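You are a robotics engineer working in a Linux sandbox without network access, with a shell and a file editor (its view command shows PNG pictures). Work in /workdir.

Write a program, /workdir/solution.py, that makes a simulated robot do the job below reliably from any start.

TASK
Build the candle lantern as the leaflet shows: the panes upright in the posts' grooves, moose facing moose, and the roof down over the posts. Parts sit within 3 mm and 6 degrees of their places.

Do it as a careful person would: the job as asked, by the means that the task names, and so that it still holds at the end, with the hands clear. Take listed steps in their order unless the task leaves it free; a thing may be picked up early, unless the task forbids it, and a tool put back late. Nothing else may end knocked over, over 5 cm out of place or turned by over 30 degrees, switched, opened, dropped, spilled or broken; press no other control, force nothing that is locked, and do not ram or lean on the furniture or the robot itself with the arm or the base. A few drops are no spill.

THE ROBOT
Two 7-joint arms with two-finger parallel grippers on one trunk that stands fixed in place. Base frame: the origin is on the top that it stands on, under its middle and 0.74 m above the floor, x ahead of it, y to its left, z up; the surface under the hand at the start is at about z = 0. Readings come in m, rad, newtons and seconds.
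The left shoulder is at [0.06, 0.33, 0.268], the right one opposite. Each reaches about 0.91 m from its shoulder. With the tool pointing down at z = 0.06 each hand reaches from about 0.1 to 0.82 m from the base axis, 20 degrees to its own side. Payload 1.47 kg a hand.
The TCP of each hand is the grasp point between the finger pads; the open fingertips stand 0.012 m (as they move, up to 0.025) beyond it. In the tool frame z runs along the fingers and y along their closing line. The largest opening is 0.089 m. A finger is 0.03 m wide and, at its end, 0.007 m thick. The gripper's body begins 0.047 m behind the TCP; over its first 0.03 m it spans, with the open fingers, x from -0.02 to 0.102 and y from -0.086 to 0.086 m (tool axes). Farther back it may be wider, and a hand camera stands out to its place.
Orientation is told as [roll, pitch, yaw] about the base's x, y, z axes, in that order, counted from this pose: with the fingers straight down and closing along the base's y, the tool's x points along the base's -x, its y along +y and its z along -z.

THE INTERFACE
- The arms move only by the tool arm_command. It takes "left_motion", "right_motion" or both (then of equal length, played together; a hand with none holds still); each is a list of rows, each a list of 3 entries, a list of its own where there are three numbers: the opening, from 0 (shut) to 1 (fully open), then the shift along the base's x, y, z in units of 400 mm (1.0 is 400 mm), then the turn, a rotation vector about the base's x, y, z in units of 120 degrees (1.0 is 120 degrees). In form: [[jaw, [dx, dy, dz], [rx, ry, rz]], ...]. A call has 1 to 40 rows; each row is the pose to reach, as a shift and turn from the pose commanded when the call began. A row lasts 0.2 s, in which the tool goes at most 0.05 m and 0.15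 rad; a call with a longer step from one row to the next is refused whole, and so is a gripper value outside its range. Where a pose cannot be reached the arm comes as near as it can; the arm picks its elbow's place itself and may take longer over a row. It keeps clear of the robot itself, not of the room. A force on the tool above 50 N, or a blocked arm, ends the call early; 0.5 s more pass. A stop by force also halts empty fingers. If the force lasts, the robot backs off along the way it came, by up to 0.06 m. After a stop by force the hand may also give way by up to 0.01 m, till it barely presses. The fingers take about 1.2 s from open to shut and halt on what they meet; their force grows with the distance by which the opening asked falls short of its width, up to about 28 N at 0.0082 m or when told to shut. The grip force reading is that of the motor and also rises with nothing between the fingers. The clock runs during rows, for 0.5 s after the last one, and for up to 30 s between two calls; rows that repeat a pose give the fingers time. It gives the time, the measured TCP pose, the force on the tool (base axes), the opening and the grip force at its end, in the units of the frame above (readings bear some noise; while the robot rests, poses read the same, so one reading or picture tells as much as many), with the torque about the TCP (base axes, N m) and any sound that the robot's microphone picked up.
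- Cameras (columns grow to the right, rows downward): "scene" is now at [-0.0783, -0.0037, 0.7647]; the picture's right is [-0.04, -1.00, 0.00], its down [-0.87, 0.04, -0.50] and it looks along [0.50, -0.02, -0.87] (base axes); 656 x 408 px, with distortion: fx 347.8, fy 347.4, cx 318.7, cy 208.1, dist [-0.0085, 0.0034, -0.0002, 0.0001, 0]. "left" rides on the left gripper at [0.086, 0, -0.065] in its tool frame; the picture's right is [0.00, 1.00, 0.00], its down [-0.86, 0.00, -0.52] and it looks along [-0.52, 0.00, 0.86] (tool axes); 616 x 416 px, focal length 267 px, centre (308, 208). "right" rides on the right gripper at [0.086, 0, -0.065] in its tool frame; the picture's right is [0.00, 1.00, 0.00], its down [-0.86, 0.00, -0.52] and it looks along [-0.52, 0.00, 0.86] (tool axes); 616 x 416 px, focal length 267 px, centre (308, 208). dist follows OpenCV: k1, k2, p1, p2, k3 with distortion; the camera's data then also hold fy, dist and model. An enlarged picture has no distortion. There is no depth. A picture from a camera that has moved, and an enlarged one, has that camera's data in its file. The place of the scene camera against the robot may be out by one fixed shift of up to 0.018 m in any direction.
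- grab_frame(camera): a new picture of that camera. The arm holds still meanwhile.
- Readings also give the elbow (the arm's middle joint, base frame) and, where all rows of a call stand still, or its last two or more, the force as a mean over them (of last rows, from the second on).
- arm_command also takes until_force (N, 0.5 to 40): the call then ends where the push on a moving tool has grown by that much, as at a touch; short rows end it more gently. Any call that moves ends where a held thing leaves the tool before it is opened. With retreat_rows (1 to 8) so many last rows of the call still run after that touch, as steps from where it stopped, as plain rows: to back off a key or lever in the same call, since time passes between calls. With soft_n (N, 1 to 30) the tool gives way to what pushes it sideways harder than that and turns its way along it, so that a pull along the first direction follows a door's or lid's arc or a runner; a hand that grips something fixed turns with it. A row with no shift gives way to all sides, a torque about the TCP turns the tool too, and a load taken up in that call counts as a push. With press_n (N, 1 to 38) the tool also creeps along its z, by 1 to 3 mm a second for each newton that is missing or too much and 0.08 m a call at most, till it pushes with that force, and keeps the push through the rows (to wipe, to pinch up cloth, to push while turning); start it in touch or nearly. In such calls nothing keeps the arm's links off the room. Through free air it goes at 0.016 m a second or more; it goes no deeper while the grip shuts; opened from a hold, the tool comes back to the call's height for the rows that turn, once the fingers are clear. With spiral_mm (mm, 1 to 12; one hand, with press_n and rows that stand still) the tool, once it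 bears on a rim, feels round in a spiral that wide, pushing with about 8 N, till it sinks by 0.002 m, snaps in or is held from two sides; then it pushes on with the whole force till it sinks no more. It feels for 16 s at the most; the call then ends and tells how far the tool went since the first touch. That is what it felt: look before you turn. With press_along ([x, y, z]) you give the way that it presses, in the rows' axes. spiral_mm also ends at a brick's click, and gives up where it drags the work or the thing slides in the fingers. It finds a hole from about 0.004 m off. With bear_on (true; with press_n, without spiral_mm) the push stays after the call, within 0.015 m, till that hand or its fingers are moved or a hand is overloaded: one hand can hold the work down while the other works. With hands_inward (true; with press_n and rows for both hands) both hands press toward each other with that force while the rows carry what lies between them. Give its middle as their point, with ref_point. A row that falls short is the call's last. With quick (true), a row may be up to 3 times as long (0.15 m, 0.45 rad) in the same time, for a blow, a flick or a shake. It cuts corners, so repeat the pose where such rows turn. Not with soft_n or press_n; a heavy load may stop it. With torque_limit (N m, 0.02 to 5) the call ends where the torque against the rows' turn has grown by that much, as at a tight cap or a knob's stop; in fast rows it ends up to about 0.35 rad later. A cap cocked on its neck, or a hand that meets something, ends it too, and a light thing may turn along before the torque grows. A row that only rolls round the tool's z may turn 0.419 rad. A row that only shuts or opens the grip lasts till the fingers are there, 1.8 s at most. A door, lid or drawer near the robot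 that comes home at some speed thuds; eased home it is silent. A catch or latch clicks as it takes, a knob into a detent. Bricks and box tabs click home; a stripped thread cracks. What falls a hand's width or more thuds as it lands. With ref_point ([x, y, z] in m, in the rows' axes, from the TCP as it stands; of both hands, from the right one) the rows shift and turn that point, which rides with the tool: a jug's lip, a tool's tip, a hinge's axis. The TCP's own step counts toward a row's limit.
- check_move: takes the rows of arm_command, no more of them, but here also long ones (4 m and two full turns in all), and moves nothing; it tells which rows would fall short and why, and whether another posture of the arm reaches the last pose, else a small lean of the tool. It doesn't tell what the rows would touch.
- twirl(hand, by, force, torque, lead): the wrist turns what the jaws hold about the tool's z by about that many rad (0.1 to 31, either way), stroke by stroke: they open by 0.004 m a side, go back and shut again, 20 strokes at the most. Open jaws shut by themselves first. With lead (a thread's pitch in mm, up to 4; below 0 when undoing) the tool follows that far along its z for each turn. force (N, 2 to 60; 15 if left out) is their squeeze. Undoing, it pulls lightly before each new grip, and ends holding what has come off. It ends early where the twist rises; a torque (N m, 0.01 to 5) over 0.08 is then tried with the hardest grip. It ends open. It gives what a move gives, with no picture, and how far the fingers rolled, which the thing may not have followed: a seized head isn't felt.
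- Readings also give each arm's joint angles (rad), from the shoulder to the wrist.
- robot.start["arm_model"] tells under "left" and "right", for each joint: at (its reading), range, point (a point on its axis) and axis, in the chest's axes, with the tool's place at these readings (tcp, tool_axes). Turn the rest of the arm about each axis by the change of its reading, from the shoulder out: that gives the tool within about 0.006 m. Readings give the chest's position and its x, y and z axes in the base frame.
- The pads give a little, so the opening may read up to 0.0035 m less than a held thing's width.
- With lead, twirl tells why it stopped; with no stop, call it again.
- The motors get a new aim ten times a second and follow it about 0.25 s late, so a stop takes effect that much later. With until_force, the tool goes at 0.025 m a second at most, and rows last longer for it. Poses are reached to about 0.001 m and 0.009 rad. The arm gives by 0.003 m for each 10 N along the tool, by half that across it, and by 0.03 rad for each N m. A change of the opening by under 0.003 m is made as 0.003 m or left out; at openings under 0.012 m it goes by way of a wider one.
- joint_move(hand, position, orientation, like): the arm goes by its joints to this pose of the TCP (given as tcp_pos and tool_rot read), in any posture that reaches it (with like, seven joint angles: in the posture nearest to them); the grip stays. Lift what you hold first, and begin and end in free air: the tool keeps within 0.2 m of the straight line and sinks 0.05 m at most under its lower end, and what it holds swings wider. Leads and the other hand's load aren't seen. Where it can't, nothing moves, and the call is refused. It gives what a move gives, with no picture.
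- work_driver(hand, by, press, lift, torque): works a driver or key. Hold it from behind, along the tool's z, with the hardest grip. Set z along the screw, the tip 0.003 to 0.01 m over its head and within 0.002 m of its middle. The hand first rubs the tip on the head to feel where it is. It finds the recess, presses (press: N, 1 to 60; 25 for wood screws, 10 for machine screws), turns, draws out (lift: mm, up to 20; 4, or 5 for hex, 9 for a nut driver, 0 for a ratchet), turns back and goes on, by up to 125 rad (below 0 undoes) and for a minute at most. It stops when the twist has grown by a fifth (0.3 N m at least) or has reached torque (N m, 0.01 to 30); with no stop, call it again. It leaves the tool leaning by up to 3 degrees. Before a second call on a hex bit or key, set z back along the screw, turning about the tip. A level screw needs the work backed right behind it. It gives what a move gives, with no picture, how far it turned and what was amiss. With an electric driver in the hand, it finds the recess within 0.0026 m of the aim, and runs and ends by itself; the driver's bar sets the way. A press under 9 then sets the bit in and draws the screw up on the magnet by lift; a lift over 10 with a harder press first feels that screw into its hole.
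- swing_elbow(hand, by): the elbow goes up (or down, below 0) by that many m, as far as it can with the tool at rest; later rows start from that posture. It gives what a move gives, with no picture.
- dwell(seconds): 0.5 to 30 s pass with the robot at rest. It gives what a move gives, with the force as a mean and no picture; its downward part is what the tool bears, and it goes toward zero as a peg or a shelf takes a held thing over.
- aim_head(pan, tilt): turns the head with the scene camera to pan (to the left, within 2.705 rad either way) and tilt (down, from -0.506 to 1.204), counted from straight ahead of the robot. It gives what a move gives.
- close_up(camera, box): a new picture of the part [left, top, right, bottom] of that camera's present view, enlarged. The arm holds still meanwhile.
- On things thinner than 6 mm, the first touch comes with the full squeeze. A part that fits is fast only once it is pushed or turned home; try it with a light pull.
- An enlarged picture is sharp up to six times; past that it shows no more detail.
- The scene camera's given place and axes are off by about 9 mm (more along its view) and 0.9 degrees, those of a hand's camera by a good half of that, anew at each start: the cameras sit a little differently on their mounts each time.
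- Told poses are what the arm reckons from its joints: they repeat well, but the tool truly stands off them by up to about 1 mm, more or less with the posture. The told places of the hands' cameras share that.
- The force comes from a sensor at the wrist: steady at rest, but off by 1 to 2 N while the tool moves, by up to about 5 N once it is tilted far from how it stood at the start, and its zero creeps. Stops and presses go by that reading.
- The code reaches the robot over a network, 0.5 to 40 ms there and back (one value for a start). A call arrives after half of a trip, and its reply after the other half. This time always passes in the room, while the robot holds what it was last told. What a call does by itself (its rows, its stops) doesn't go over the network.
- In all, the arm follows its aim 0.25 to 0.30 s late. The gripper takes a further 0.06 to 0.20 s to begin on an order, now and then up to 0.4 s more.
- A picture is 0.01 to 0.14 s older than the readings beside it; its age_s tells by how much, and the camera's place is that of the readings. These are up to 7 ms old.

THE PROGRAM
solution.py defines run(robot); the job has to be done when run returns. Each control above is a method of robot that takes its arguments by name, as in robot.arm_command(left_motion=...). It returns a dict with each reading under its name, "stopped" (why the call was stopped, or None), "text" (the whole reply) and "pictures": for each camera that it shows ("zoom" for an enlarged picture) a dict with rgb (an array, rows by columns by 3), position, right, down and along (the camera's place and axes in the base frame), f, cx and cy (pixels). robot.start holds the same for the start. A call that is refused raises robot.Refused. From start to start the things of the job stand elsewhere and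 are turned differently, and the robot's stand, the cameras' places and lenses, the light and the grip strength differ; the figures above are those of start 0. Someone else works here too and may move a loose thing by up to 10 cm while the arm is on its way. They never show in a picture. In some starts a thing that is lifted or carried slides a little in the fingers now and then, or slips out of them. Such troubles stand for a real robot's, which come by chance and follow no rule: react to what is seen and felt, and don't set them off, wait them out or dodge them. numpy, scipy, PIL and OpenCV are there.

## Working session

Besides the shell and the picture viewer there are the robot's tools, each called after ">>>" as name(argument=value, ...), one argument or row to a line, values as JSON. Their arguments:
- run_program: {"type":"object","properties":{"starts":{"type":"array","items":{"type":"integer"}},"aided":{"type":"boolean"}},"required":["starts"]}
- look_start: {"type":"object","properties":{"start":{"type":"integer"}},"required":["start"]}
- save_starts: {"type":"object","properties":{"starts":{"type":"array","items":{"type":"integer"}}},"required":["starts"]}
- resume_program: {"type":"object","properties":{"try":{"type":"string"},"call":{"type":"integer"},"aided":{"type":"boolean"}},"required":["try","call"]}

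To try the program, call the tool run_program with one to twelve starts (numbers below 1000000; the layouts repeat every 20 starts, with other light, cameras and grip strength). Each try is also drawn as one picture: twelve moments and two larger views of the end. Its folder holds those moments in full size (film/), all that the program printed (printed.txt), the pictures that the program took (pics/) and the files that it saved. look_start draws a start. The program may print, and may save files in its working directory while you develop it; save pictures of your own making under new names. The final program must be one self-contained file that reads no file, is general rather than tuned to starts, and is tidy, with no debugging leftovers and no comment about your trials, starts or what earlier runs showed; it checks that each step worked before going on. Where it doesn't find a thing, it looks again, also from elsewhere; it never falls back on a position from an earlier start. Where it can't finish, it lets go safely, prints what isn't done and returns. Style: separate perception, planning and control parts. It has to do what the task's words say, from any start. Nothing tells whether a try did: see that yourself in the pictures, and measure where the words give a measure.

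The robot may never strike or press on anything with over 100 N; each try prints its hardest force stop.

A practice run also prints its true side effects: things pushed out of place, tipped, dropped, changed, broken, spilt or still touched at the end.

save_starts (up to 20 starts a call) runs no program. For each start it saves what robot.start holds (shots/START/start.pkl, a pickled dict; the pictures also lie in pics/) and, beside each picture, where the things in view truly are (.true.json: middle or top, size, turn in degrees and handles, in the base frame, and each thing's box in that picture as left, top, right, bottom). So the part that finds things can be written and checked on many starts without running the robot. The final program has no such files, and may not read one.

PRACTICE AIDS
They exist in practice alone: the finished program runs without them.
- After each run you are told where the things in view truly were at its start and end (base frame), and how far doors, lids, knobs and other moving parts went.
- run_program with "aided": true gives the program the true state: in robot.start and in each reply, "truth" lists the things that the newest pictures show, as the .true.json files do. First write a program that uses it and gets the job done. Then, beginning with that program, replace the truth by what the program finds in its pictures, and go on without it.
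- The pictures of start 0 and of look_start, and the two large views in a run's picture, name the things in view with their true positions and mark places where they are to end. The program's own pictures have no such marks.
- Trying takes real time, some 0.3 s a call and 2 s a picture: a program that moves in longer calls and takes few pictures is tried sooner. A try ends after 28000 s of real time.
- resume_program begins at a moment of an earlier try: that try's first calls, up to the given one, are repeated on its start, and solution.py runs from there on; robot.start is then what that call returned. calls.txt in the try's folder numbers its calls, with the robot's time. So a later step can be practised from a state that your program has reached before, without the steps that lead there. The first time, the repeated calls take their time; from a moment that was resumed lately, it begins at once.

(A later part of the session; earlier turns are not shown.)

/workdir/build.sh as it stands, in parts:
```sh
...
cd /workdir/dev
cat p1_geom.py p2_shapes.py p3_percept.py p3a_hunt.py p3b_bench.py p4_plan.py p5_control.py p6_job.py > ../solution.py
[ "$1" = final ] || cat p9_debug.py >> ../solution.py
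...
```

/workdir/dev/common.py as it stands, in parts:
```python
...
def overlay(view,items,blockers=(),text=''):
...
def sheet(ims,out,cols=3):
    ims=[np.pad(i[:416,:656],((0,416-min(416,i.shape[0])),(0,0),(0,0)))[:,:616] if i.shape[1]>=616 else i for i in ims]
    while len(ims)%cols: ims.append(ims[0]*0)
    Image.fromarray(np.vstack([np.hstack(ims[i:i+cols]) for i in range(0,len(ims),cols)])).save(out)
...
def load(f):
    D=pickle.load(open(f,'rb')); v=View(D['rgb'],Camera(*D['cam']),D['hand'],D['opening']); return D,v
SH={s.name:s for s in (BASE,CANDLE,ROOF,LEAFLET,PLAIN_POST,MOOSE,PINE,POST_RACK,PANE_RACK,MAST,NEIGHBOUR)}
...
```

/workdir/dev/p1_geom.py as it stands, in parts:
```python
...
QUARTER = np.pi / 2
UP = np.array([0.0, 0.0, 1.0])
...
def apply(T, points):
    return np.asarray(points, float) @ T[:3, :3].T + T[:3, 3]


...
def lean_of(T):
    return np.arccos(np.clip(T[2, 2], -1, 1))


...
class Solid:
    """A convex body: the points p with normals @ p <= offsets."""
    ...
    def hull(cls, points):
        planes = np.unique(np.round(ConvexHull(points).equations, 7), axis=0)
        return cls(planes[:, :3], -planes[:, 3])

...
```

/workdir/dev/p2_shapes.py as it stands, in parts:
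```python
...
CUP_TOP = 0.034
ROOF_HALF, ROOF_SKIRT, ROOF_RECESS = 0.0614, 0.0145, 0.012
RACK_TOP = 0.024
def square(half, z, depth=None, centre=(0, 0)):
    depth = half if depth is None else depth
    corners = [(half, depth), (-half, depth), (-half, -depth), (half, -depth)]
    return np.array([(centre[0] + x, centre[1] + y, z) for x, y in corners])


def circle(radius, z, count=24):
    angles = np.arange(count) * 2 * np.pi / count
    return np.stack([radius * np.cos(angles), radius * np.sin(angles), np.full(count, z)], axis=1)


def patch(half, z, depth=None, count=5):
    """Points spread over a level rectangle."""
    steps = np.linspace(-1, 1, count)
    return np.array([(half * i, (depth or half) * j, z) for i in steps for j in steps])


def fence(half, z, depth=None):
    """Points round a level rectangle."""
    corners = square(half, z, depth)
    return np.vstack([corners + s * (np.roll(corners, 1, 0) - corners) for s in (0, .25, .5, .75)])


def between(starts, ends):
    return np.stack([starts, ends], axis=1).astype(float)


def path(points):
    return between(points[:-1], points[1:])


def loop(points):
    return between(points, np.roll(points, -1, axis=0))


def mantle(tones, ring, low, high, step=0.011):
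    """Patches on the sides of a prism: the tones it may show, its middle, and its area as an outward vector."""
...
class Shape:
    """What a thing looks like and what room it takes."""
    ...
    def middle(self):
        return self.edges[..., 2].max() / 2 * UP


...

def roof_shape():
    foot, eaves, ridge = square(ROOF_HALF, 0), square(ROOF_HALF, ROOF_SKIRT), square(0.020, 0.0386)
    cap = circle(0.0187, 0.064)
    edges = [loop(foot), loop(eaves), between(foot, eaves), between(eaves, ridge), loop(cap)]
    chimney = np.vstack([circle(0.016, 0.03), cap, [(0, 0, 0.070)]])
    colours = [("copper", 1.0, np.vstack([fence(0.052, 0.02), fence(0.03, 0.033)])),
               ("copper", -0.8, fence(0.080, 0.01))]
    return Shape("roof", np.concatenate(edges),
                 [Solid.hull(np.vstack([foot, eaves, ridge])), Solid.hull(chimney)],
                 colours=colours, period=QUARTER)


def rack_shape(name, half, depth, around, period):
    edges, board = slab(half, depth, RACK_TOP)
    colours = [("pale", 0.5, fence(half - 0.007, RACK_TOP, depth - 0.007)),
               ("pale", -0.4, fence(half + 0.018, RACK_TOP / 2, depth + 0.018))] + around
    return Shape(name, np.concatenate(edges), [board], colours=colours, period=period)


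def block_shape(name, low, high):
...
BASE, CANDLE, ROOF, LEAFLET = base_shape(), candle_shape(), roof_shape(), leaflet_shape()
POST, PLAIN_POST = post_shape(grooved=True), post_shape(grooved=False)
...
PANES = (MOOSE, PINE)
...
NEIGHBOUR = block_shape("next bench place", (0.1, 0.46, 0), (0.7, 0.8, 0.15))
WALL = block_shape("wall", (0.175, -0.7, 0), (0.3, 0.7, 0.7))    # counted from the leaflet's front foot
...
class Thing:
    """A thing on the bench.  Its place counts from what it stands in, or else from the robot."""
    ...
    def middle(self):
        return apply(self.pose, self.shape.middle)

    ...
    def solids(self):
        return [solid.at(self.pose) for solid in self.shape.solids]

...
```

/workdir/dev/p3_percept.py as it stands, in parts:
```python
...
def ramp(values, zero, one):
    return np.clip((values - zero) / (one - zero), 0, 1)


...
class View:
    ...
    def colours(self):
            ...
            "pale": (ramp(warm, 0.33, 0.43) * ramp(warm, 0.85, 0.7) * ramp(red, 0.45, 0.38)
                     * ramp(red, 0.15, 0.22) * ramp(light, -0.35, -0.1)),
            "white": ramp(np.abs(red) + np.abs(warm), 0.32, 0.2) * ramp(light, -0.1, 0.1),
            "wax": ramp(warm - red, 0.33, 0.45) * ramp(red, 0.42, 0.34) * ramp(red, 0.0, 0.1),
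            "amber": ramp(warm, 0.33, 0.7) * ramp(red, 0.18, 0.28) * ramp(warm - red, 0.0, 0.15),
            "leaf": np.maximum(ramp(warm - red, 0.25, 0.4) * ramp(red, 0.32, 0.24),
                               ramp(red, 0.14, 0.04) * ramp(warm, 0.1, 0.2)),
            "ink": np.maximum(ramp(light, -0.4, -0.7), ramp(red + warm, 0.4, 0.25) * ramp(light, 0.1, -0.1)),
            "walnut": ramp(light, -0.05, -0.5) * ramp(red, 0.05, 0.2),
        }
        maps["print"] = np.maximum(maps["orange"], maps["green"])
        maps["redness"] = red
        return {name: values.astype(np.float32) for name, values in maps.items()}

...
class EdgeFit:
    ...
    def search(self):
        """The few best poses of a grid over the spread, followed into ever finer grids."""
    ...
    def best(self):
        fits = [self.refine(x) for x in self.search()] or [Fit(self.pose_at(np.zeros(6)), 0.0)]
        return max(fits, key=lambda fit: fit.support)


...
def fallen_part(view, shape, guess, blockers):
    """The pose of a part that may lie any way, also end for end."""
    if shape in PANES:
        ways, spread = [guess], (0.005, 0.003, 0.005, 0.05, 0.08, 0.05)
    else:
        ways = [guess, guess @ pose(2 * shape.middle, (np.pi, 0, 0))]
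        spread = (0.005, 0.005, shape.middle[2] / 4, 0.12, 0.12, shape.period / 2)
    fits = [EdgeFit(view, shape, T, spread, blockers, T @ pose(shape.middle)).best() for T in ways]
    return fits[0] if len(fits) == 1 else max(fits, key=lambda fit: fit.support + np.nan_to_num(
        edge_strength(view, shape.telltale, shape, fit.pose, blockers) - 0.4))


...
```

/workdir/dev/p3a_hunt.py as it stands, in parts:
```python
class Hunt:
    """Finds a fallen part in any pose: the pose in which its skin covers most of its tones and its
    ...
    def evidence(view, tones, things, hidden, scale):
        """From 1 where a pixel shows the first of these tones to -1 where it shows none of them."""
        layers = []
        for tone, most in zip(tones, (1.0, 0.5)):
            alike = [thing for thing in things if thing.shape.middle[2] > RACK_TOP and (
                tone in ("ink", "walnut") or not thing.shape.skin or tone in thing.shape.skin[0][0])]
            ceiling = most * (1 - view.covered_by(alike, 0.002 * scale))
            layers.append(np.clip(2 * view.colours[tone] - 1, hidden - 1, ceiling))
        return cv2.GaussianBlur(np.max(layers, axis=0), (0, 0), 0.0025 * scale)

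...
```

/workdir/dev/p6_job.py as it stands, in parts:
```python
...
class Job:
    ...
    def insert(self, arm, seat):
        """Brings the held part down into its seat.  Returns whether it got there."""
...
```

>>> run_program(
  starts=[0,1,2,4,5,7,9,11,13,16],
  aided=true,
)

```text
start 0: the program ran to its end; ended at 916 s after 731 calls; force stops 0; side effects: none; picture: runs/033_start0/film.png
truly, at the start (base frame, m): lantern base middle [0.344, -0.007, 0.017], turned 77.0 degrees; pillar candle middle [0.524, 0.261, 0.03], turned 84.0 degrees; grooved post middle [0.3, 0.28, 0.075], turned -59.0 degrees; grooved post middle [0.351, 0.311, 0.075], turned 31.0 degrees; grooved post middle [0.331, 0.229, 0.075], turned 31.0 degrees; grooved post middle [0.382, 0.26, 0.075], turned -149.0 degrees; moose pane middle [0.387, -0.234, 0.062], turned -66.0 degrees; pine pane middle [0.427, -0.325, 0.062], turned -66.0 degrees; moose pane middle [0.478, -0.303, 0.062], turned -66.0 degrees; pine pane middle [0.438, -0.211, 0.062], turned -66.0 degrees; copper roof middle [0.231, -0.232, 0.035], turned 81.0 degrees; pane block middle [0.432, -0.268, 0.012], turned -66.0 degrees; lantern leaflet middle [0.641, 0.01, 0.133], turned -89.0 degrees; post block middle [0.341, 0.27, 0.012], turned -59.0 degrees
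truly, at the end (base frame, m): lantern base middle [0.344, -0.007, 0.017], turned 77.0 degrees; pillar candle middle [0.344, -0.007, 0.052], turned 112.0 degrees; grooved post middle [0.289, -0.042, 0.073], turned 168.0 degrees; grooved post middle [0.399, 0.028, 0.073], turned -14.0 degrees; grooved post middle [0.31, 0.048, 0.073], turned 78.0 degrees; grooved post middle [0.379, -0.062, 0.073], turned -102.0 degrees; moose pane middle [0.388, -0.017, 0.078], turned -103.0 degrees; pine pane middle [0.333, -0.052, 0.078], turned -12.0 degrees; moose pane middle [0.299, 0.003, 0.078], turned 77.0 degrees; pine pane middle [0.355, 0.037, 0.078], turned 167.0 degrees; copper roof middle [0.242, -0.353, 0.033], turned 90.0 degrees; pressure gauge middle [0.276, 0.64, 0.021], turned -90.0 degrees; filter pad middle [0.451, 0.537, 0.071], turned -90.0 degrees; hollow frame middle [0.451, 0.572, 0.071], turned -90.0 degrees; end plate middle [0.451, 0.502, 0.071], turned -90.0 degrees; filter pad middle [0.451, 0.607, 0.071], turned -90.0 degrees
Setback: the candle is not between the fingers
Setback: the post slipped out of the fingers
Setback: the pine pane slipped out of the fingers
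INJECT lantern [-0.01 -0.02]
Setback: INJECTED drop of roof
  search: found [332. -61. 158.] lean 8
  TRUE roof  (array([331., -60., 161.]), 8)
INJECT rack [ 0.06 -0.29]
Setback: INJECTED drop of roof
  search: lost [ 247. -379.   32.] lean 0
  TRUE roof  (array([ 242., -353.,   33.]), 132)
Setback: the roof is not to be found
  search: lost [ 242. -375.   32.] lean 0
  TRUE roof  (array([ 242., -353.,   33.]), 132)
Setback: the roof is not to be found
  search: lost [ 246. -377.   32.] lean 0
  TRUE roof  (array([ 242., -353.,   33.]), 132)
Setback: the roof is not to be found
  search: lost [ 263. -388.   32.] lean 0
  TRUE roof  (array([ 242., -353.,   33.]), 132)
Setback: the roof is not to be found
  search: lost [ 249. -380.   32.] lean 0
  TRUE roof  (array([ 242., -353.,   33.]), 132)
Setback: the roof is not to be found
  search: lost [ 249. -384.   32.] lean 0
  TRUE roof  (array([ 242., -353.,   33.]), 132)
Setback: the roof is not to be found
Not done: roof
real 1502s, 724 calls

start 1: the program ran to its end; ended at 562 s after 405 calls; force stops 0; side effects: none; picture: runs/033_start1/film.png
truly, at the start (base frame, m): lantern base middle [0.36, 0.036, 0.017], turned 91.0 degrees; pillar candle middle [0.486, 0.109, 0.03], turned 21.0 degrees; grooved post middle [0.401, 0.284, 0.075], turned -103.0 degrees; grooved post middle [0.459, 0.271, 0.075], turned -13.0 degrees; grooved post middle [0.387, 0.226, 0.075], turned -13.0 degrees; grooved post middle [0.446, 0.212, 0.075], turned 167.0 degrees; moose pane middle [0.401, -0.244, 0.062], turned -63.0 degrees; pine pane middle [0.445, -0.333, 0.062], turned -63.0 degrees; moose pane middle [0.495, -0.308, 0.062], turned -63.0 degrees; pine pane middle [0.451, -0.219, 0.062],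 turned -63.0 degrees; copper roof middle [0.128, -0.127, 0.035], turned 9.0 degrees; pane block middle [0.448, -0.276, 0.012], turned -63.0 degrees; post block middle [0.423, 0.248, 0.012], turned -103.0 degrees; lantern leaflet middle [0.641, 0.07, 0.133], turned -95.0 degrees; end plate middle [0.451, 0.502, 0.071], turned -90.0 degrees
truly, at the end (base frame, m): lantern base middle [0.36, 0.035, 0.017], turned 91.0 degrees; pillar candle middle [0.36, 0.035, 0.052], turned 53.0 degrees; grooved post middle [0.315, -0.012, 0.073], turned -178.0 degrees; grooved post middle [0.404, 0.083, 0.073], turned 0.0 degrees; grooved post middle [0.407, -0.01, 0.073], turned -88.0 degrees; grooved post middle [0.313, 0.081, 0.073], turned 91.0 degrees; moose pane middle [0.406, 0.036, 0.078], turned -89.0 degrees; moose pane middle [0.315, 0.035, 0.078], turned 91.0 degrees; pine pane middle [0.359, 0.082, 0.078], turned 2.0 degrees; copper roof middle [0.36, 0.036, 0.16], turned 1.0 degrees; pressure gauge middle [0.276, 0.64, 0.021], turned -90.0 degrees; filter pad middle [0.451, 0.537, 0.071], turned -90.0 degrees; hollow frame middle [0.451, 0.572, 0.071], turned -90.0 degrees; end plate middle [0.451, 0.502, 0.071], turned -90.0 degrees; filter pad middle [0.451, 0.607, 0.071], turned -90.0 degrees; waffle plate middle [0.451, 0.642, 0.071], turned 90.0 degrees
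INJECT lantern [-0.   -0.01]
Setback: INJECTED drop of roof
  search: found [360.  28. 169.] lean 1
  TRUE roof  (array([359.,  28., 172.]), 0)
INJECT rack [0.07 0.26]
Setback: INJECTED drop of roof
  search: found [427. 300.  49.] lean 12
  TRUE roof  (array([427., 301.,  52.]), 12)
INJECT lantern [-0.01 -0.02]
Setback: INJECTED drop of roof
  search: found [357.  -2. 161.] lean 7
  TRUE roof  (array([357.,  -4., 163.]), 7)
The lantern is built.
real 977s, 402 calls

start 2: the program ran to its end; ended at 734 s after 640 calls; force stops 0; side effects: none; picture: runs/033_start2/film.png
truly, at the start (base frame, m): lantern base middle [0.173, 0.182, 0.017], turned 53.0 degrees; pillar candle middle [0.432, 0.108, 0.03], turned -107.0 degrees; grooved post middle [0.371, 0.268, 0.075], turned -75.0 degrees; grooved post middle [0.429, 0.283, 0.075], turned 15.0 degrees; grooved post middle [0.386, 0.21, 0.075], turned 15.0 degrees; grooved post middle [0.444, 0.225, 0.075], turned -165.0 degrees; moose pane middle [0.326, -0.146, 0.062], turned -80.0 degrees; pine pane middle [0.344, -0.245, 0.062], turned -80.0 degrees; moose pane middle [0.398, -0.235, 0.062], turned -80.0 degrees; pine pane middle [0.381, -0.137, 0.062], turned -80.0 degrees; copper roof middle [0.195, -0.164, 0.035], turned 145.0 degrees; post block middle [0.408, 0.247, 0.012], turned -75.0 degrees; lantern leaflet middle [0.609, 0.003, 0.133], turned -89.0 degrees; pane block middle [0.362, -0.191, 0.012], turned -80.0 degrees; end plate middle [0.451, 0.502, 0.071], turned -90.0 degrees; filter pad middle [0.451, 0.537, 0.071], turned -90.0 degrees
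truly, at the end (base frame, m): lantern base middle [0.173, 0.181, 0.017], turned 54.0 degrees; pillar candle middle [0.174, 0.181, 0.052], turned -99.0 degrees; grooved post middle [0.163, 0.245, 0.073], turned 54.0 degrees; grooved post middle [0.238, 0.191, 0.073], turned -37.0 degrees; grooved post middle [0.109, 0.171, 0.073], turned 145.0 degrees; grooved post middle [0.183, 0.116, 0.073], turned -126.0 degrees; moose pane middle [0.21, 0.154, 0.078], turned -126.0 degrees; pine pane middle [0.2, 0.218, 0.078], turned -35.0 degrees; moose pane middle [0.137, 0.208, 0.078], turned -126.0 degrees; pine pane middle [0.146, 0.144, 0.078], turned -36.0 degrees; copper roof middle [0.371, 0.097, 0.033], turned 147.0 degrees; pressure gauge middle [0.276, 0.64, 0.021], turned -90.0 degrees; filter pad middle [0.451, 0.537, 0.071], turned -90.0 degrees; hollow frame middle [0.451, 0.572, 0.071], turned -90.0 degrees; end plate middle [0.451, 0.502, 0.071], turned -90.0 degrees; filter pad middle [0.451, 0.607, 0.071], turned -90.0 degrees
INJECT lantern [ 0.02 -0.02]
Setback: INJECTED drop of roof
  search: found [220. 148. 159.] lean 10
  TRUE roof  (array([221., 148., 161.]), 10)
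INJECT rack [ 0.22 -0.01]
Setback: INJECTED drop of roof
  search: found [339. 129.  44.] lean 11
  TRUE roof  (array([338., 129.,  47.]), 11)
INJECT lantern [ 0.03 -0.  ]
Setback: INJECTED drop of roof
  search: found [368. 101.  39.] lean 9
  TRUE roof  (array([371.,  97.,  33.]), 132)
Setback: the roof is not where it was seen
  search: lost [385.  92.  32.] lean 0
  TRUE roof  (array([371.,  97.,  33.]), 132)
Setback: the roof is not to be found
  search: lost [386.  94.  32.] lean 0
  TRUE roof  (array([371.,  97.,  33.]), 132)
Setback: the roof is not to be found
  search: lost [386.  92.  32.] lean 0
  TRUE roof  (array([371.,  97.,  33.]), 132)
Setback: the roof is not to be found
  search: lost [378.  98.  32.] lean 0
  TRUE roof  (array([371.,  97.,  33.]), 132)
Setback: the roof is not to be found
Not done: roof
real 1271s, 633 calls

start 4: the program ran to its end; ended at 725 s after 564 calls; force stops 0; side effects: none; picture: runs/033_start4/film.png
truly, at the start (base frame, m): lantern base middle [0.358, 0.018, 0.017], turned 1.0 degrees; pillar candle middle [0.202, 0.049, 0.03], turned 129.0 degrees; grooved post middle [0.301, 0.231, 0.075], turned -120.0 degrees; grooved post middle [0.353, 0.2, 0.075], turned -30.0 degrees; grooved post middle [0.271, 0.179, 0.075], turned -30.0 degrees; grooved post middle [0.323, 0.149, 0.075], turned 150.0 degrees; moose pane middle [0.394, -0.197, 0.062], turned -93.0 degrees; pine pane middle [0.389, -0.296, 0.062], turned -93.0 degrees; moose pane middle [0.444, -0.299, 0.062], turned -93.0 degrees; pine pane middle [0.45, -0.2, 0.062], turned -93.0 degrees; copper roof middle [0.128, -0.174, 0.035], turned -35.0 degrees; lantern leaflet middle [0.561, 0.122, 0.133], turned -91.0 degrees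; pane block middle [0.419, -0.248, 0.012], turned -93.0 degrees; post block middle [0.312, 0.19, 0.012], turned -120.0 degrees
truly, at the end (base frame, m): lantern base middle [0.358, 0.018, 0.017], turned 1.0 degrees; pillar candle middle [0.359, 0.018, 0.052], turned 144.0 degrees; grooved post middle [0.312, -0.028, 0.073], turned -179.0 degrees; grooved post middle [0.404, -0.027, 0.073], turned -90.0 degrees; grooved post middle [0.404, 0.065, 0.073], turned 2.0 degrees; grooved post middle [0.312, 0.064, 0.073], turned 92.0 degrees; moose pane middle [0.404, 0.019, 0.078], turned -90.0 degrees; pine pane middle [0.359, -0.027, 0.078], turned 1.0 degrees; moose pane middle [0.312, 0.017, 0.078], turned -89.0 degrees; pine pane middle [0.357, 0.064, 0.078], turned 0.0 degrees; copper roof middle [0.289, 0.141, 0.056], turned -175.0 degrees; filter pad middle [0.401, 0.537, 0.071], turned -90.0 degrees; hollow frame middle [0.401, 0.572, 0.071], turned -90.0 degrees; end plate middle [0.401, 0.502, 0.071], turned -90.0 degrees; filter pad middle [0.401, 0.607, 0.071], turned -90.0 degrees; pressure gauge middle [0.226, 0.64, 0.021], turned -90.0 degrees
INJECT lantern [-0.02  0.01]
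Setback: INJECTED drop of roof
  search: found [313.  66. 160.] lean 9
  TRUE roof  (array([313.,  67., 163.]), 9)
INJECT rack [-0.   -0.29]
Setback: INJECTED drop of roof
  search: found [ 327. -258.   49.] lean 13
  TRUE roof  (array([ 327., -258.,   50.]), 13)
INJECT lantern [-0.01  0.03]
Setback: INJECTED drop of roof
  search: lost [410.  -5. 169.] lean 0
  TRUE roof  (array([289., 141.,  56.]), 126)
Setback: the roof is not to be found
  search: found [222. 284.  32.] lean 0
  TRUE roof  (array([289., 141.,  56.]), 126)
Setback: the roof is not where it was seen
  search: lost [411.  -4. 169.] lean 0
  TRUE roof  (array([289., 141.,  56.]), 126)
Setback: the roof is not to be found
  search: found [403.  -4.  32.] lean 0
  TRUE roof  (array([289., 141.,  56.]), 126)
Setback: no way to reach the roof
Setback: no way to reach the roof
Not done: roof
real 1234s, 558 calls

start 5: the program ran to its end; ended at 814 s after 755 calls; force stops 0; side effects: none; picture: runs/033_start5/film.png
truly, at the start (base frame, m): lantern base middle [0.397, 0.048, 0.017], turned -89.0 degrees; pillar candle middle [0.173, 0.239, 0.03], turned 166.0 degrees; grooved post middle [0.327, 0.222, 0.075], turned -80.0 degrees; grooved post middle [0.387, 0.232, 0.075], turned 10.0 degrees; grooved post middle [0.337, 0.163, 0.075], turned 10.0 degrees; grooved post middle [0.397, 0.173, 0.075], turned -170.0 degrees; moose pane middle [0.333, -0.258, 0.062], turned -90.0 degrees; pine pane middle [0.334, -0.358, 0.062], turned -90.0 degrees; moose pane middle [0.39, -0.358, 0.062], turned -90.0 degrees; pine pane middle [0.389, -0.258, 0.062], turned -90.0 degrees; copper roof middle [0.22, -0.009, 0.035], turned 1.0 degrees; pane block middle [0.361, -0.308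, 0.012], turned -90.0 degrees; post block middle [0.362, 0.197, 0.012], turned -80.0 degrees; lantern leaflet middle [0.595, -0.021, 0.133], turned -89.0 degrees; end plate middle [0.401, 0.452, 0.071], turned -90.0 degrees
truly, at the end (base frame, m): lantern base middle [0.397, 0.048, 0.017], turned -88.0 degrees; pillar candle middle [0.397, 0.048, 0.052], turned -177.0 degrees; grooved post middle [0.444, 0.003, 0.073], turned -88.0 degrees; grooved post middle [0.441, 0.095, 0.073], turned 2.0 degrees; grooved post middle [0.349, 0.092, 0.073], turned 90.0 degrees; grooved post middle [0.352, 0.0, 0.073], turned -180.0 degrees; moose pane middle [0.443, 0.049, 0.078], turned -89.0 degrees; pine pane middle [0.397, 0.002, 0.078], turned 2.0 degrees; moose pane middle [0.351, 0.047, 0.078], turned 92.0 degrees; pine pane middle [0.395, 0.093, 0.078], turned 2.0 degrees; copper roof middle [0.504, 0.02, 0.058], turned 92.0 degrees; hollow frame middle [0.401, 0.522, 0.071], turned -90.0 degrees; filter pad middle [0.401, 0.557, 0.071], turned -90.0 degrees; pressure gauge middle [0.226, 0.59, 0.021], turned -90.0 degrees; filter pad middle [0.401, 0.487, 0.071], turned -90.0 degrees; waffle plate middle [0.401, 0.592, 0.071], turned 90.0 degrees
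INJECT lantern [-0.01  0.01]
Setback: INJECTED drop of roof
  search: found [385.  64. 167.] lean 8
  TRUE roof  (array([384.,  64., 170.]), 9)
INJECT rack [-0.07  0.19]
Setback: INJECTED drop of roof
  search: found [319. 291.  47.] lean 10
  TRUE roof  (array([318., 291.,  49.]), 10)
INJECT lantern [0.04 0.  ]
Setback: INJECTED drop of roof
  search: lost [463.  -9. 169.] lean 0
  TRUE roof  (array([504.,  20.,  58.]), 98)
Setback: the roof is not to be found
  search: lost [471. -19. 169.] lean 0
  TRUE roof  (array([504.,  20.,  58.]), 98)
Setback: the roof is not to be found
  search: lost [462.  -8. 169.] lean 0
  TRUE roof  (array([504.,  20.,  58.]), 98)
Setback: the roof is not to be found
  search: lost [464.  -9. 169.] lean 0
  TRUE roof  (array([504.,  20.,  58.]), 98)
Setback: the roof is not to be found
  search: lost [461.  -9. 169.] lean 0
  TRUE roof  (array([504.,  20.,  58.]), 98)
Setback: the roof is not to be found
Not done: roof
real 1349s, 748 calls

start 7: the program ran to its end; ended at 564 s after 409 calls; force stops 0; side effects: none; picture: runs/033_start7/film.png
truly, at the start (base frame, m): lantern base middle [0.179, 0.084, 0.017], turned -49.0 degrees; pillar candle middle [0.375, -0.077, 0.03], turned 78.0 degrees; grooved post middle [0.288, 0.336, 0.075], turned -118.0 degrees; grooved post middle [0.341, 0.308, 0.075], turned -28.0 degrees; grooved post middle [0.26, 0.283, 0.075], turned -28.0 degrees; grooved post middle [0.313, 0.255, 0.075], turned 152.0 degrees; moose pane middle [0.27, -0.185, 0.062], turned -82.0 degrees; pine pane middle [0.283, -0.284, 0.062], turned -82.0 degrees; moose pane middle [0.338, -0.276, 0.062], turned -82.0 degrees; pine pane middle [0.325, -0.177, 0.062], turned -82.0 degrees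; copper roof middle [0.055, -0.145, 0.035], turned -116.0 degrees; lantern leaflet middle [0.549, 0.052, 0.133], turned -88.0 degrees; post block middle [0.301, 0.296, 0.012], turned -118.0 degrees; pane block middle [0.304, -0.23, 0.012], turned -82.0 degrees; end plate middle [0.351, 0.552, 0.071], turned -90.0 degrees; filter pad middle [0.351, 0.587, 0.071], turned -90.0 degrees
truly, at the end (base frame, m): lantern base middle [0.179, 0.084, 0.017], turned -49.0 degrees; pillar candle middle [0.18, 0.084, 0.052], turned -32.0 degrees; grooved post middle [0.175, 0.018, 0.073], turned -139.0 degrees; grooved post middle [0.244, 0.079, 0.073], turned -49.0 degrees; grooved post middle [0.115, 0.089, 0.073], turned 132.0 degrees; pine pane middle [0.144, 0.054, 0.078], turned -50.0 degrees; moose pane middle [0.209, 0.049, 0.078], turned 42.0 degrees; copper roof middle [0.18, 0.083, 0.16], turned 41.0 degrees; end plate middle [0.351, 0.552, 0.071], turned -90.0 degrees; filter pad middle [0.351, 0.587, 0.071], turned -90.0 degrees; hollow frame middle [0.351, 0.622, 0.071], turned -90.0 degrees; filter pad middle [0.351, 0.657, 0.071], turned -90.0 degrees; waffle plate middle [0.351, 0.692, 0.071], turned 90.0 degrees; filter pad middle [0.351, 0.727, 0.071], turned -90.0 degrees; slotted block middle [0.351, 0.64, 0.015], turned -90.0 degrees
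INJECT lantern [-0.01  0.02]
Setback: INJECTED drop of roof
  search: found [167. 120. 165.] lean 8
  TRUE roof  (array([168., 121., 167.]), 8)
INJECT rack [ 0.16 -0.29]
Setback: INJECTED drop of roof
  search: found [ 376. -202.   51.] lean 13
  TRUE roof  (array([ 376., -202.,   53.]), 13)
INJECT lantern [ 0.01 -0.04]
Setback: INJECTED drop of roof
  search: found [192.  36. 163.] lean 9
  TRUE roof  (array([192.,  36., 166.]), 9)
The lantern is built.
real 1037s, 406 calls

start 9: the program ran to its end; ended at 643 s after 522 calls; force stops 0; side effects: none; picture: runs/033_start9/film.png
truly, at the start (base frame, m): lantern base middle [0.36, 0.062, 0.017], turned 53.0 degrees; pillar candle middle [0.505, -0.142, 0.03], turned 119.0 degrees; grooved post middle [0.258, 0.252, 0.075], turned -82.0 degrees; grooved post middle [0.318, 0.26, 0.075], turned 8.0 degrees; grooved post middle [0.267, 0.192, 0.075], turned 8.0 degrees; grooved post middle [0.326, 0.201, 0.075], turned -172.0 degrees; moose pane middle [0.34, -0.179, 0.062], turned -104.0 degrees; pine pane middle [0.316, -0.277, 0.062], turned -104.0 degrees; moose pane middle [0.371, -0.29, 0.062], turned -104.0 degrees; pine pane middle [0.394, -0.192, 0.062], turned -104.0 degrees; copper roof middle [0.171, -0.174, 0.035], turned 125.0 degrees; pane block middle [0.355, -0.235, 0.012], turned -104.0 degrees; post block middle [0.292, 0.226, 0.012], turned -82.0 degrees; lantern leaflet middle [0.65, 0.02, 0.133], turned -90.0 degrees; end plate middle [0.451, 0.502, 0.071], turned -90.0 degrees; filter pad middle [0.451, 0.537, 0.071], turned -90.0 degrees
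truly, at the end (base frame, m): lantern base middle [0.36, 0.062, 0.017], turned 53.0 degrees; pillar candle middle [0.36, 0.062, 0.052], turned 22.0 degrees; grooved post middle [0.295, 0.054, 0.073], turned 143.0 degrees; grooved post middle [0.424, 0.071, 0.073], turned -36.0 degrees; grooved post middle [0.351, 0.127, 0.073], turned 53.0 degrees; grooved post middle [0.368, -0.002, 0.073], turned -128.0 degrees; moose pane middle [0.324, 0.09, 0.078], turned -127.0 degrees; pine pane middle [0.332, 0.026, 0.078], turned -37.0 degrees; moose pane middle [0.396, 0.034, 0.078], turned -127.0 degrees; pine pane middle [0.387, 0.099, 0.078], turned -37.0 degrees; copper roof middle [0.36, 0.062, 0.16], turned -37.0 degrees; pressure gauge middle [0.276, 0.64, 0.021], turned -90.0 degrees; filter pad middle [0.451, 0.537, 0.071], turned -90.0 degrees; hollow frame middle [0.451, 0.572, 0.071], turned -90.0 degrees; end plate middle [0.451, 0.502, 0.071], turned -90.0 degrees; filter pad middle [0.451, 0.607, 0.071], turned -90.0 degrees
Setback: the roof slipped out of the fingers
  search: found [ 181. -177.   32.] lean 0
  TRUE roof  (array([ 181., -178.,   35.]), 0)
Setback: the roof slipped out of the fingers
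  search: found [ 182. -178.   32.] lean 0
  TRUE roof  (array([ 182., -179.,   35.]), 0)
Setback: the roof is not between the fingers
  search: found [ 133. -156.   32.] lean 0
  TRUE roof  (array([ 133., -156.,   35.]), 0)
INJECT rack [ 0.06 -0.25]
Setback: INJECTED drop of roof
  search: found [ 456. -187.   46.] lean 12
  TRUE roof  (array([ 456., -188.,   48.]), 12)
INJECT lantern [-0. -0.]
Setback: INJECTED drop of roof
  search: found [357.  57. 169.] lean 1
  TRUE roof  (array([357.,  58., 172.]), 0)
The lantern is built.
real 1141s, 517 calls

start 11: the program ran to its end; ended at 644 s after 469 calls; force stops 0; side effects: none; picture: runs/033_start11/film.png
truly, at the start (base frame, m): lantern base middle [0.265, 0.074, 0.017], turned 14.0 degrees; pillar candle middle [0.382, -0.01, 0.03], turned 112.0 degrees; grooved post middle [0.235, 0.299, 0.075], turned -105.0 degrees; grooved post middle [0.293, 0.284, 0.075], turned -15.0 degrees; grooved post middle [0.22, 0.241, 0.075], turned -15.0 degrees; grooved post middle [0.278, 0.226, 0.075], turned 165.0 degrees; moose pane middle [0.397, -0.135, 0.062], turned -94.0 degrees; pine pane middle [0.389, -0.235, 0.062], turned -94.0 degrees; moose pane middle [0.445, -0.239, 0.062], turned -94.0 degrees; pine pane middle [0.452, -0.14, 0.062], turned -94.0 degrees; copper roof middle [0.087, -0.161, 0.035], turned 47.0 degrees; pane block middle [0.421, -0.187, 0.012], turned -94.0 degrees; lantern leaflet middle [0.596, 0.133, 0.133], turned -89.0 degrees; post block middle [0.256, 0.263, 0.012], turned -105.0 degrees; end plate middle [0.401, 0.552, 0.071], turned -90.0 degrees; filter pad middle [0.401, 0.587, 0.071], turned -90.0 degrees
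truly, at the end (base frame, m): lantern base middle [0.266, 0.073, 0.017], turned 14.0 degrees; pillar candle middle [0.265, 0.074, 0.052], turned -21.0 degrees; grooved post middle [0.232, 0.018, 0.073], turned -168.0 degrees; grooved post middle [0.322, 0.04, 0.073], turned -76.0 degrees; grooved post middle [0.21, 0.107, 0.073], turned 104.0 degrees; moose pane middle [0.254, 0.118, 0.078], turned -166.0 degrees; pine pane middle [0.221, 0.062, 0.078], turned -76.0 degrees; moose pane middle [0.277, 0.029, 0.078], turned -166.0 degrees; pine pane middle [0.31, 0.084, 0.078], turned -76.0 degrees; copper roof middle [0.266, 0.073, 0.16], turned -76.0 degrees; end plate middle [0.401, 0.552, 0.071], turned -90.0 degrees; filter pad middle [0.401, 0.587, 0.071], turned -90.0 degrees; hollow frame middle [0.401, 0.622, 0.071], turned -90.0 degrees; filter pad middle [0.401, 0.657, 0.071], turned -90.0 degrees; pressure gauge middle [0.226, 0.69, 0.021], turned -90.0 degrees; waffle plate middle [0.401, 0.692, 0.071], turned 90.0 degrees
Setback: the pane keeps moving in the fingers
INJECT lantern [ 0.02 -0.  ]
Setback: INJECTED drop of roof
  search: found [296.  56. 165.] lean 9
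  TRUE roof  (array([295.,  57., 167.]), 8)
INJECT rack [0.03 0.27]
Setback: INJECTED drop of roof
  search: found [351. 319.  46.] lean 11
  TRUE roof  (array([350., 320.,  48.]), 10)
INJECT lantern [-0.01  0.02]
Setback: INJECTED drop of roof
  search: found [237. 107. 164.] lean 8
  TRUE roof  (array([236., 107., 167.]), 9)
The lantern is built.
real 1181s, 466 calls

start 13: the program ran to its end; ended at 805 s after 650 calls; force stops 0; side effects: none; picture: runs/033_start13/film.png
truly, at the start (base frame, m): lantern base middle [0.289, 0.033, 0.017], turned -99.0 degrees; pillar candle middle [0.255, 0.171, 0.03], turned 113.0 degrees; grooved post middle [0.275, 0.337, 0.075], turned -75.0 degrees; grooved post middle [0.332, 0.353, 0.075], turned 15.0 degrees; grooved post middle [0.291, 0.279, 0.075], turned 15.0 degrees; grooved post middle [0.348, 0.295, 0.075], turned -165.0 degrees; moose pane middle [0.332, -0.161, 0.062], turned -101.0 degrees; pine pane middle [0.312, -0.259, 0.062], turned -101.0 degrees; moose pane middle [0.367, -0.27, 0.062], turned -101.0 degrees; pine pane middle [0.387, -0.172, 0.062], turned -101.0 degrees; copper roof middle [0.114, -0.134, 0.035], turned -67.0 degrees; lantern leaflet middle [0.561, 0.025, 0.133], turned -81.0 degrees; pane block middle [0.35, -0.215, 0.012], turned -101.0 degrees; post block middle [0.311, 0.316, 0.012], turned -75.0 degrees; end plate middle [0.401, 0.552, 0.071], turned -90.0 degrees
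truly, at the end (base frame, m): lantern base middle [0.289, 0.034, 0.017], turned -99.0 degrees; pillar candle middle [0.289, 0.034, 0.052], turned 134.0 degrees; grooved post middle [0.328, -0.018, 0.073], turned -99.0 degrees; grooved post middle [0.342, 0.072, 0.073], turned -9.0 degrees; grooved post middle [0.251, 0.087, 0.073], turned 81.0 degrees; grooved post middle [0.237, -0.004, 0.073], turned 171.0 degrees; moose pane middle [0.335, 0.027, 0.078], turned -99.0 degrees; pine pane middle [0.283, -0.011, 0.078], turned 171.0 degrees; moose pane middle [0.244, 0.042, 0.078], turned -98.0 degrees; pine pane middle [0.297, 0.08, 0.078], turned 171.0 degrees; copper roof middle [0.12, -0.199, 0.033], turned 169.0 degrees; end plate middle [0.401, 0.552, 0.071], turned -90.0 degrees; filter pad middle [0.401, 0.587, 0.071], turned -90.0 degrees; hollow frame middle [0.401, 0.622, 0.071], turned -90.0 degrees; filter pad middle [0.401, 0.657, 0.071], turned -90.0 degrees; pressure gauge middle [0.226, 0.69, 0.021], turned -90.0 degrees
INJECT lantern [-0.02  0.01]
Setback: INJECTED drop of roof
  search: found [259.  56. 164.] lean 7
  TRUE roof  (array([259.,  56., 167.]), 8)
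INJECT rack [ 0.   -0.27]
Setback: INJECTED drop of roof
  search: lost [ 112. -210.   32.] lean 0
  TRUE roof  (array([ 120., -199.,   33.]), 132)
Setback: the roof is not to be found
  search: lost [ 112. -210.   32.] lean 0
  TRUE roof  (array([ 120., -199.,   33.]), 132)
Setback: the roof is not to be found
  search: lost [ 111. -210.   32.] lean 0
  TRUE roof  (array([ 120., -199.,   33.]), 132)
Setback: the roof is not to be found
  search: lost [ 112. -210.   32.] lean 0
  TRUE roof  (array([ 120., -199.,   33.]), 132)
Setback: the roof is not to be found
  search: lost [ 112. -210.   32.] lean 0
  TRUE roof  (array([ 120., -199.,   33.]), 132)
Setback: the roof is not to be found
  search: lost [ 111. -212.   32.] lean 0
  TRUE roof  (array([ 120., -199.,   33.]), 132)
Setback: the roof is not to be found
Not done: roof
real 1386s, 643 calls

start 16: the program ran to its end; ended at 765 s after 647 calls; force stops 0; side effects: none; picture: runs/033_start16/film.png
truly, at the start (base frame, m): lantern base middle [0.391, 0.047, 0.017], turned -55.0 degrees; pillar candle middle [0.301, -0.094, 0.03], turned 116.0 degrees; grooved post middle [0.207, 0.236, 0.075], turned -80.0 degrees; grooved post middle [0.266, 0.247, 0.075], turned 10.0 degrees; grooved post middle [0.218, 0.177, 0.075], turned 10.0 degrees; grooved post middle [0.277, 0.188, 0.075], turned -170.0 degrees; moose pane middle [0.444, -0.218, 0.062], turned -107.0 degrees; pine pane middle [0.415, -0.314, 0.062], turned -107.0 degrees; moose pane middle [0.469, -0.33, 0.062], turned -107.0 degrees; pine pane middle [0.497, -0.234, 0.062], turned -107.0 degrees; copper roof middle [0.211, -0.262, 0.035], turned 19.0 degrees; pane block middle [0.456, -0.274, 0.012], turned -107.0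 degrees; post block middle [0.242, 0.212, 0.012], turned -80.0 degrees; lantern leaflet middle [0.653, 0.002, 0.133], turned -89.0 degrees
truly, at the end (base frame, m): lantern base middle [0.392, 0.047, 0.017], turned -54.0 degrees; pillar candle middle [0.392, 0.047, 0.052], turned 136.0 degrees; grooved post middle [0.327, 0.057, 0.073], turned 126.0 degrees; grooved post middle [0.456, 0.036, 0.073], turned -54.0 degrees; grooved post middle [0.401, 0.111, 0.073], turned 36.0 degrees; grooved post middle [0.381, -0.018, 0.073], turned -144.0 degrees; moose pane middle [0.364, 0.084, 0.078], turned -144.0 degrees; pine pane middle [0.428, 0.073, 0.078], turned -54.0 degrees; moose pane middle [0.418, 0.009, 0.078], turned -145.0 degrees; pine pane middle [0.354, 0.019, 0.078], turned -54.0 degrees; copper roof middle [0.513, 0.249, 0.034], turned 155.0 degrees; pressure gauge middle [0.276, 0.64, 0.021], turned -90.0 degrees; filter pad middle [0.451, 0.537, 0.071], turned -90.0 degrees; hollow frame middle [0.451, 0.572, 0.071], turned -90.0 degrees; end plate middle [0.451, 0.502, 0.071], turned -90.0 degrees; filter pad middle [0.451, 0.607, 0.071], turned -90.0 degrees
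INJECT lantern [-0.01  0.01]
Setback: INJECTED drop of roof
  search: lost [556. 291.  32.] lean 0
  TRUE roof  (array([513., 249.,  34.]), 143)
Setback: the roof is not to be found
  search: lost [557. 287.  32.] lean 0
  TRUE roof  (array([513., 249.,  34.]), 143)
Setback: the roof is not to be found
  search: lost [556. 289.  32.] lean 0
  TRUE roof  (array([513., 249.,  34.]), 143)
Setback: the roof is not to be found
  search: lost [557. 288.  32.] lean 0
  TRUE roof  (array([513., 249.,  34.]), 143)
Setback: the roof is not to be found
  search: lost [558. 281.  32.] lean 0
  TRUE roof  (array([513., 249.,  34.]), 143)
Setback: the roof is not to be found
  search: lost [555. 286.  32.] lean 0
  TRUE roof  (array([513., 249.,  34.]), 143)
Setback: the roof is not to be found
  search: lost [558. 282.  32.] lean 0
  TRUE roof  (array([513., 249.,  34.]), 143)
Setback: the roof is not to be found
Not done: roof
real 1333s, 640 calls
```

```bash
cd /workdir; python3 - <<'E'
import cv2, numpy as np, re
ims=[]
for s in (0,2,4,5,13,16):
    L=open(f'runs/033_start{s}/log.txt').read().split('\n')
    # last search with a close look
    idx=[i for i,l in enumerate(L) if 'SEARCH_ROOF' in l][-2]
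    vs=[]
    for l in L[idx:]:
        m=re.search(r'fit v(\d+) roof',l)
        if m and int(m[1]) not in vs: vs.append(int(m[1]))
    print(s,vs[:3])
    ims.append(cv2.resize(cv2.imread(f'runs/033_start{s}/v{vs[1]:03d}.png'),(616,416)))
cv2.imwrite('m1.png',np.vstack([np.hstack(ims[:3]),np.hstack(ims[3:])]))
E
```

```text
0 [136, 137, 138]
2 [103, 104, 105]
4 [96, 97, 98]
5 [97, 98, 99]
13 [117, 118, 119]
16 [126, 127, 128]
```

View /workdir/m1.png

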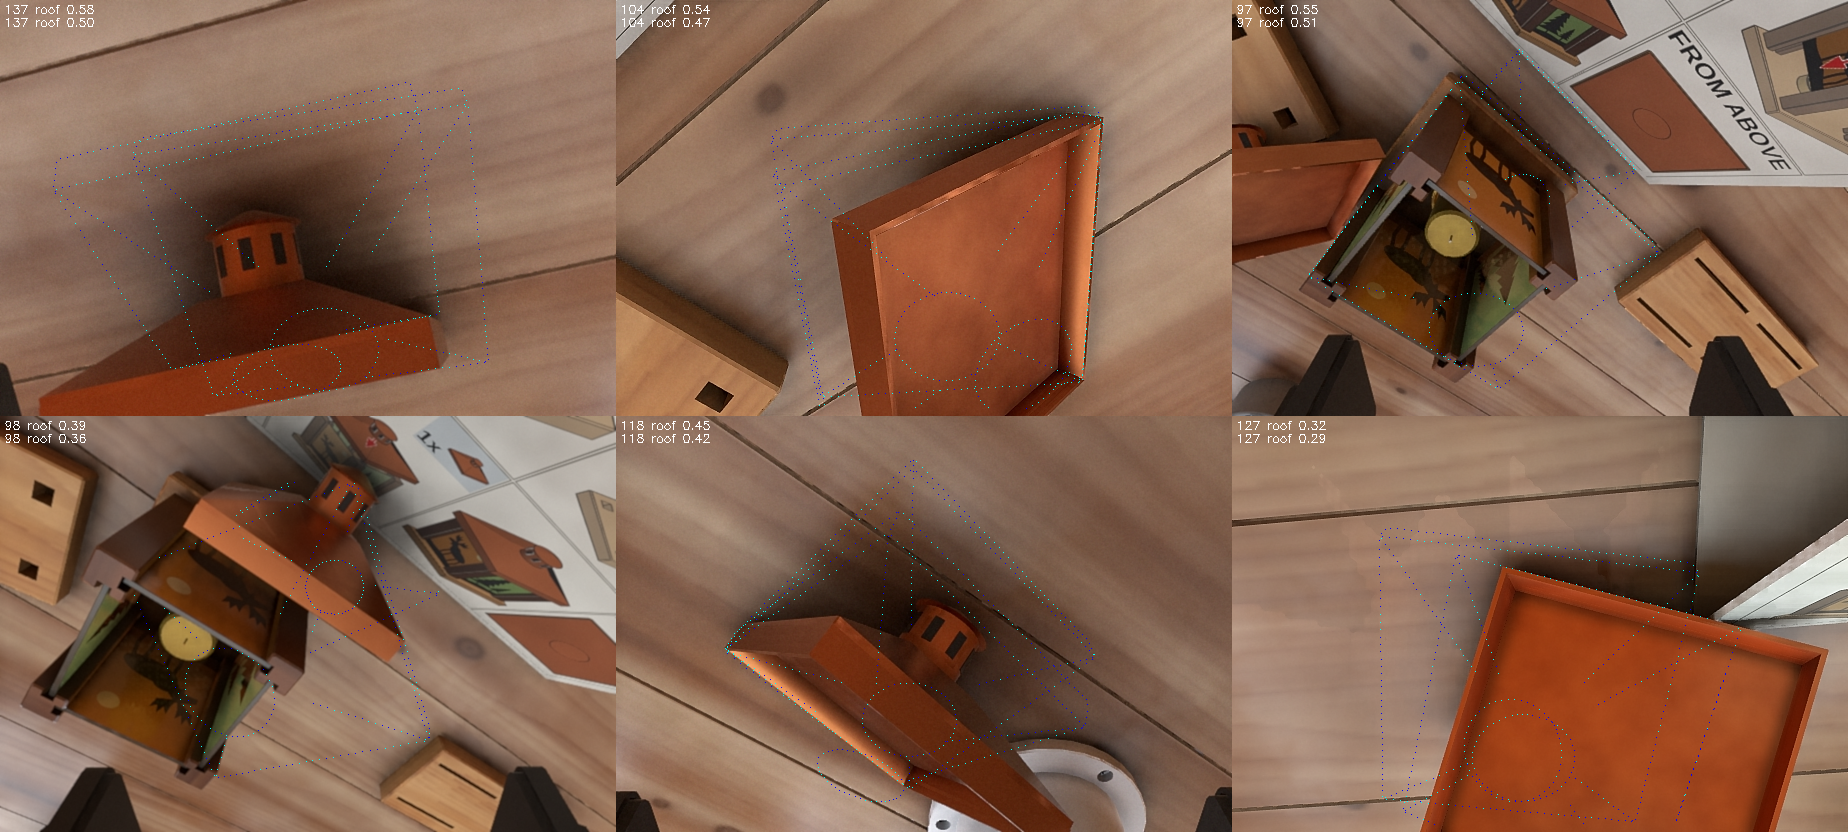

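```bash
cd /workdir; cat > /tmp/e3.py <<'E'
import sys; sys.path.insert(0,'/workdir'); from ed import *
cut('p2_shapes.py','def roof_shape():','def rack_shape(','''def roof_shape():
    foot, eaves, ridge = square(ROOF_HALF, 0), square(ROOF_HALF, ROOF_SKIRT), square(0.020, 0.0386)
    cap = circle(0.0187, 0.064)
    edges = [loop(foot), loop(eaves), between(foot, eaves), between(eaves, ridge), loop(cap)]
    chimney = np.vstack([circle(0.016, 0.03), cap, [(0, 0, 0.070)]])
    colours = [("copper", 1.0, np.vstack([fence(0.052, 0.02), fence(0.03, 0.033)])),
               ("copper", -0.8, fence(0.080, 0.01))]
    skin = mantle(("rust",), foot, 0, ROOF_SKIRT) + mantle(("rust",), circle(0.016, 0, 8), 0.04, 0.064)
    for point in patch(0.9 * ROOF_HALF, 0, count=10):
        area, out = (ROOF_HALF / 5) ** 2, np.abs(point).max()
        facing = UP + np.tan(ROOF_PITCH) * np.sign(point) * (np.abs(point) == out)
        height = ROOF_SKIRT + np.tan(ROOF_PITCH) * (ROOF_HALF - out)
        skin += [(("rust",), point, -area * UP), (("rust",), point + height * UP, area * facing)]
    return Shape("roof", np.concatenate(edges + [loop(square(ROOF_HALF - 0.0025, 0))]),
                 [Solid.hull(np.vstack([foot, eaves, ridge])), Solid.hull(chimney)], [], colours, QUARTER, skin,
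                 np.concatenate(edges[:4] + [loop(cap[::3])]))


''')
sub('p2_shapes.py','ROOF_HALF, ROOF_SKIRT, ROOF_RECESS = 0.0614, 0.0145, 0.012','ROOF_HALF, ROOF_SKIRT, ROOF_RECESS, ROOF_PITCH = 0.0614, 0.0145, 0.012, 0.527')
sub('p3_percept.py','''            "walnut": ramp(''','''            "rust": ramp(red, 0.4, 0.6) * ramp(red - warm, -0.4, -0.2),
            "walnut": ramp(''',
'''    if shape in PANES:
        ways, spread = [guess], (0.005, 0.003, 0.005, 0.05, 0.08, 0.05)
''','''    if shape in PANES:
        ways, spread = [guess], (0.005, 0.003, 0.005, 0.05, 0.08, 0.05)
    elif shape is ROOF:
        ways, spread = [guess], (0.008, 0.008, 0.008, 0.15, 0.15, 0.15)
''')
sub('p3a_hunt.py','''            alike = [thing for thing in things if thing.shape.middle[2] > RACK_TOP and (
                tone in ("ink", "walnut") or not thing.shape.skin or tone in thing.shape.skin[0][0])]
''','''            alike = [thing for thing in things if thing.shape.middle[2] > RACK_TOP and (
                tone in ("ink", "walnut", "rust") or not thing.shape.skin or {tone, "rust"} & {*thing.shape.skin[0][0]})]
''')
E
python3 /tmp/e3.py; cat > dev/t27.py <<'E'
exec(open('dev/common.py').read())
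from multiprocessing import Pool
SH.update({'wall':WALL}); SH['post']=POST
TR={0:(242,-353,33,132),2:(371,97,33,132),4:(289,141,56,126),5:(504,20,58,98),13:(120,-199,33,132),16:(513,249,34,143)}
VS={0:(136,137),2:(103,104),4:(96,97),5:(97,98),13:(117,118),16:(126,127)}
def one(s):
    E=pickle.load(open(f'runs/033_start{s}/end.pkl','rb')); things=[Thing(SH[n],T) for n,T in E['things'] if n not in('mast','roof')]
    vs=[load(f'runs/033_start{s}/v{n:03d}_1.pkl')[1] for n in VS[s]]; txt=''; ims=[]
    for k in (1,2):
        t=time.time(); sc,T=Hunt(vs[:k],ROOF,things).best()
        txt+='%d views %d score %.2f mid %s lean %.0f true %s (%.0fs)\n'%(s,k,sc,(apply(T,ROOF.middle)*1e3).round(),np.degrees(lean_of(T)),TR[s],time.time()-t)
    B=vs[1].fingers+[so for th in things if th.shape not in (WALL,NEIGHBOUR) for so in th.solids()]
    f=fallen_part(vs[1],ROOF,T,B); txt+='   fit %.2f %s lean %.0f\n'%(f.support,(apply(f.pose,ROOF.middle)*1e3).round(),np.degrees(lean_of(f.pose)))
    im=overlay(vs[1],[(ROOF,f.pose)],B,'%d %.2f'%(s,f.support))
    im[:139,-206:]=cv2.resize((vs[1].colours['rust']*255).astype(np.uint8),(206,139))[...,None]
    return txt,im
if __name__=='__main__':
    R=Pool(2).map(one,list(TR)); print(''.join(r[0] for r in R)); sheet([r[1] for r in R],'m1.png')
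E
python3 dev/t27.py
```

```text
0 views 1 score 0.40 mid [ 262. -351.   64.] lean 105 true (242, -353, 33, 132) (5s)
0 views 2 score 0.49 mid [ 243. -354.   37.] lean 129 true (242, -353, 33, 132) (8s)
   fit 0.79 [ 239. -355.   38.] lean 133
2 views 1 score 0.92 mid [350.  67.  68.] lean 46 true (371, 97, 33, 132) (5s)
2 views 2 score 0.93 mid [370.  96.  35.] lean 131 true (371, 97, 33, 132) (8s)
   fit 0.93 [371.  95.  37.] lean 131
4 views 1 score 0.92 mid [277.  98.  90.] lean 57 true (289, 141, 56, 126) (5s)
4 views 2 score 0.72 mid [288. 139.  57.] lean 125 true (289, 141, 56, 126) (7s)
   fit 0.85 [289. 138.  59.] lean 125
5 views 1 score 0.09 mid [479. -13.  37.] lean 146 true (504, 20, 58, 98) (5s)
5 views 2 score 0.24 mid [504.  24.  71.] lean 101 true (504, 20, 58, 98) (7s)
   fit 0.75 [502.  23.  65.] lean 100
13 views 1 score 1.17 mid [  79. -191.   71.] lean 50 true (120, -199, 33, 132) (5s)
13 views 2 score 0.97 mid [ 118. -200.   35.] lean 132 true (120, -199, 33, 132) (8s)
   fit 0.83 [ 118. -200.   34.] lean 132
16 views 1 score 0.40 mid [513. 248.  40.] lean 145 true (513, 249, 34, 143) (4s)
16 views 2 score 0.28 mid [518. 250.  37.] lean 145 true (513, 249, 34, 143) (8s)
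   fit 0.98 [518. 251.  38.] lean 144
```

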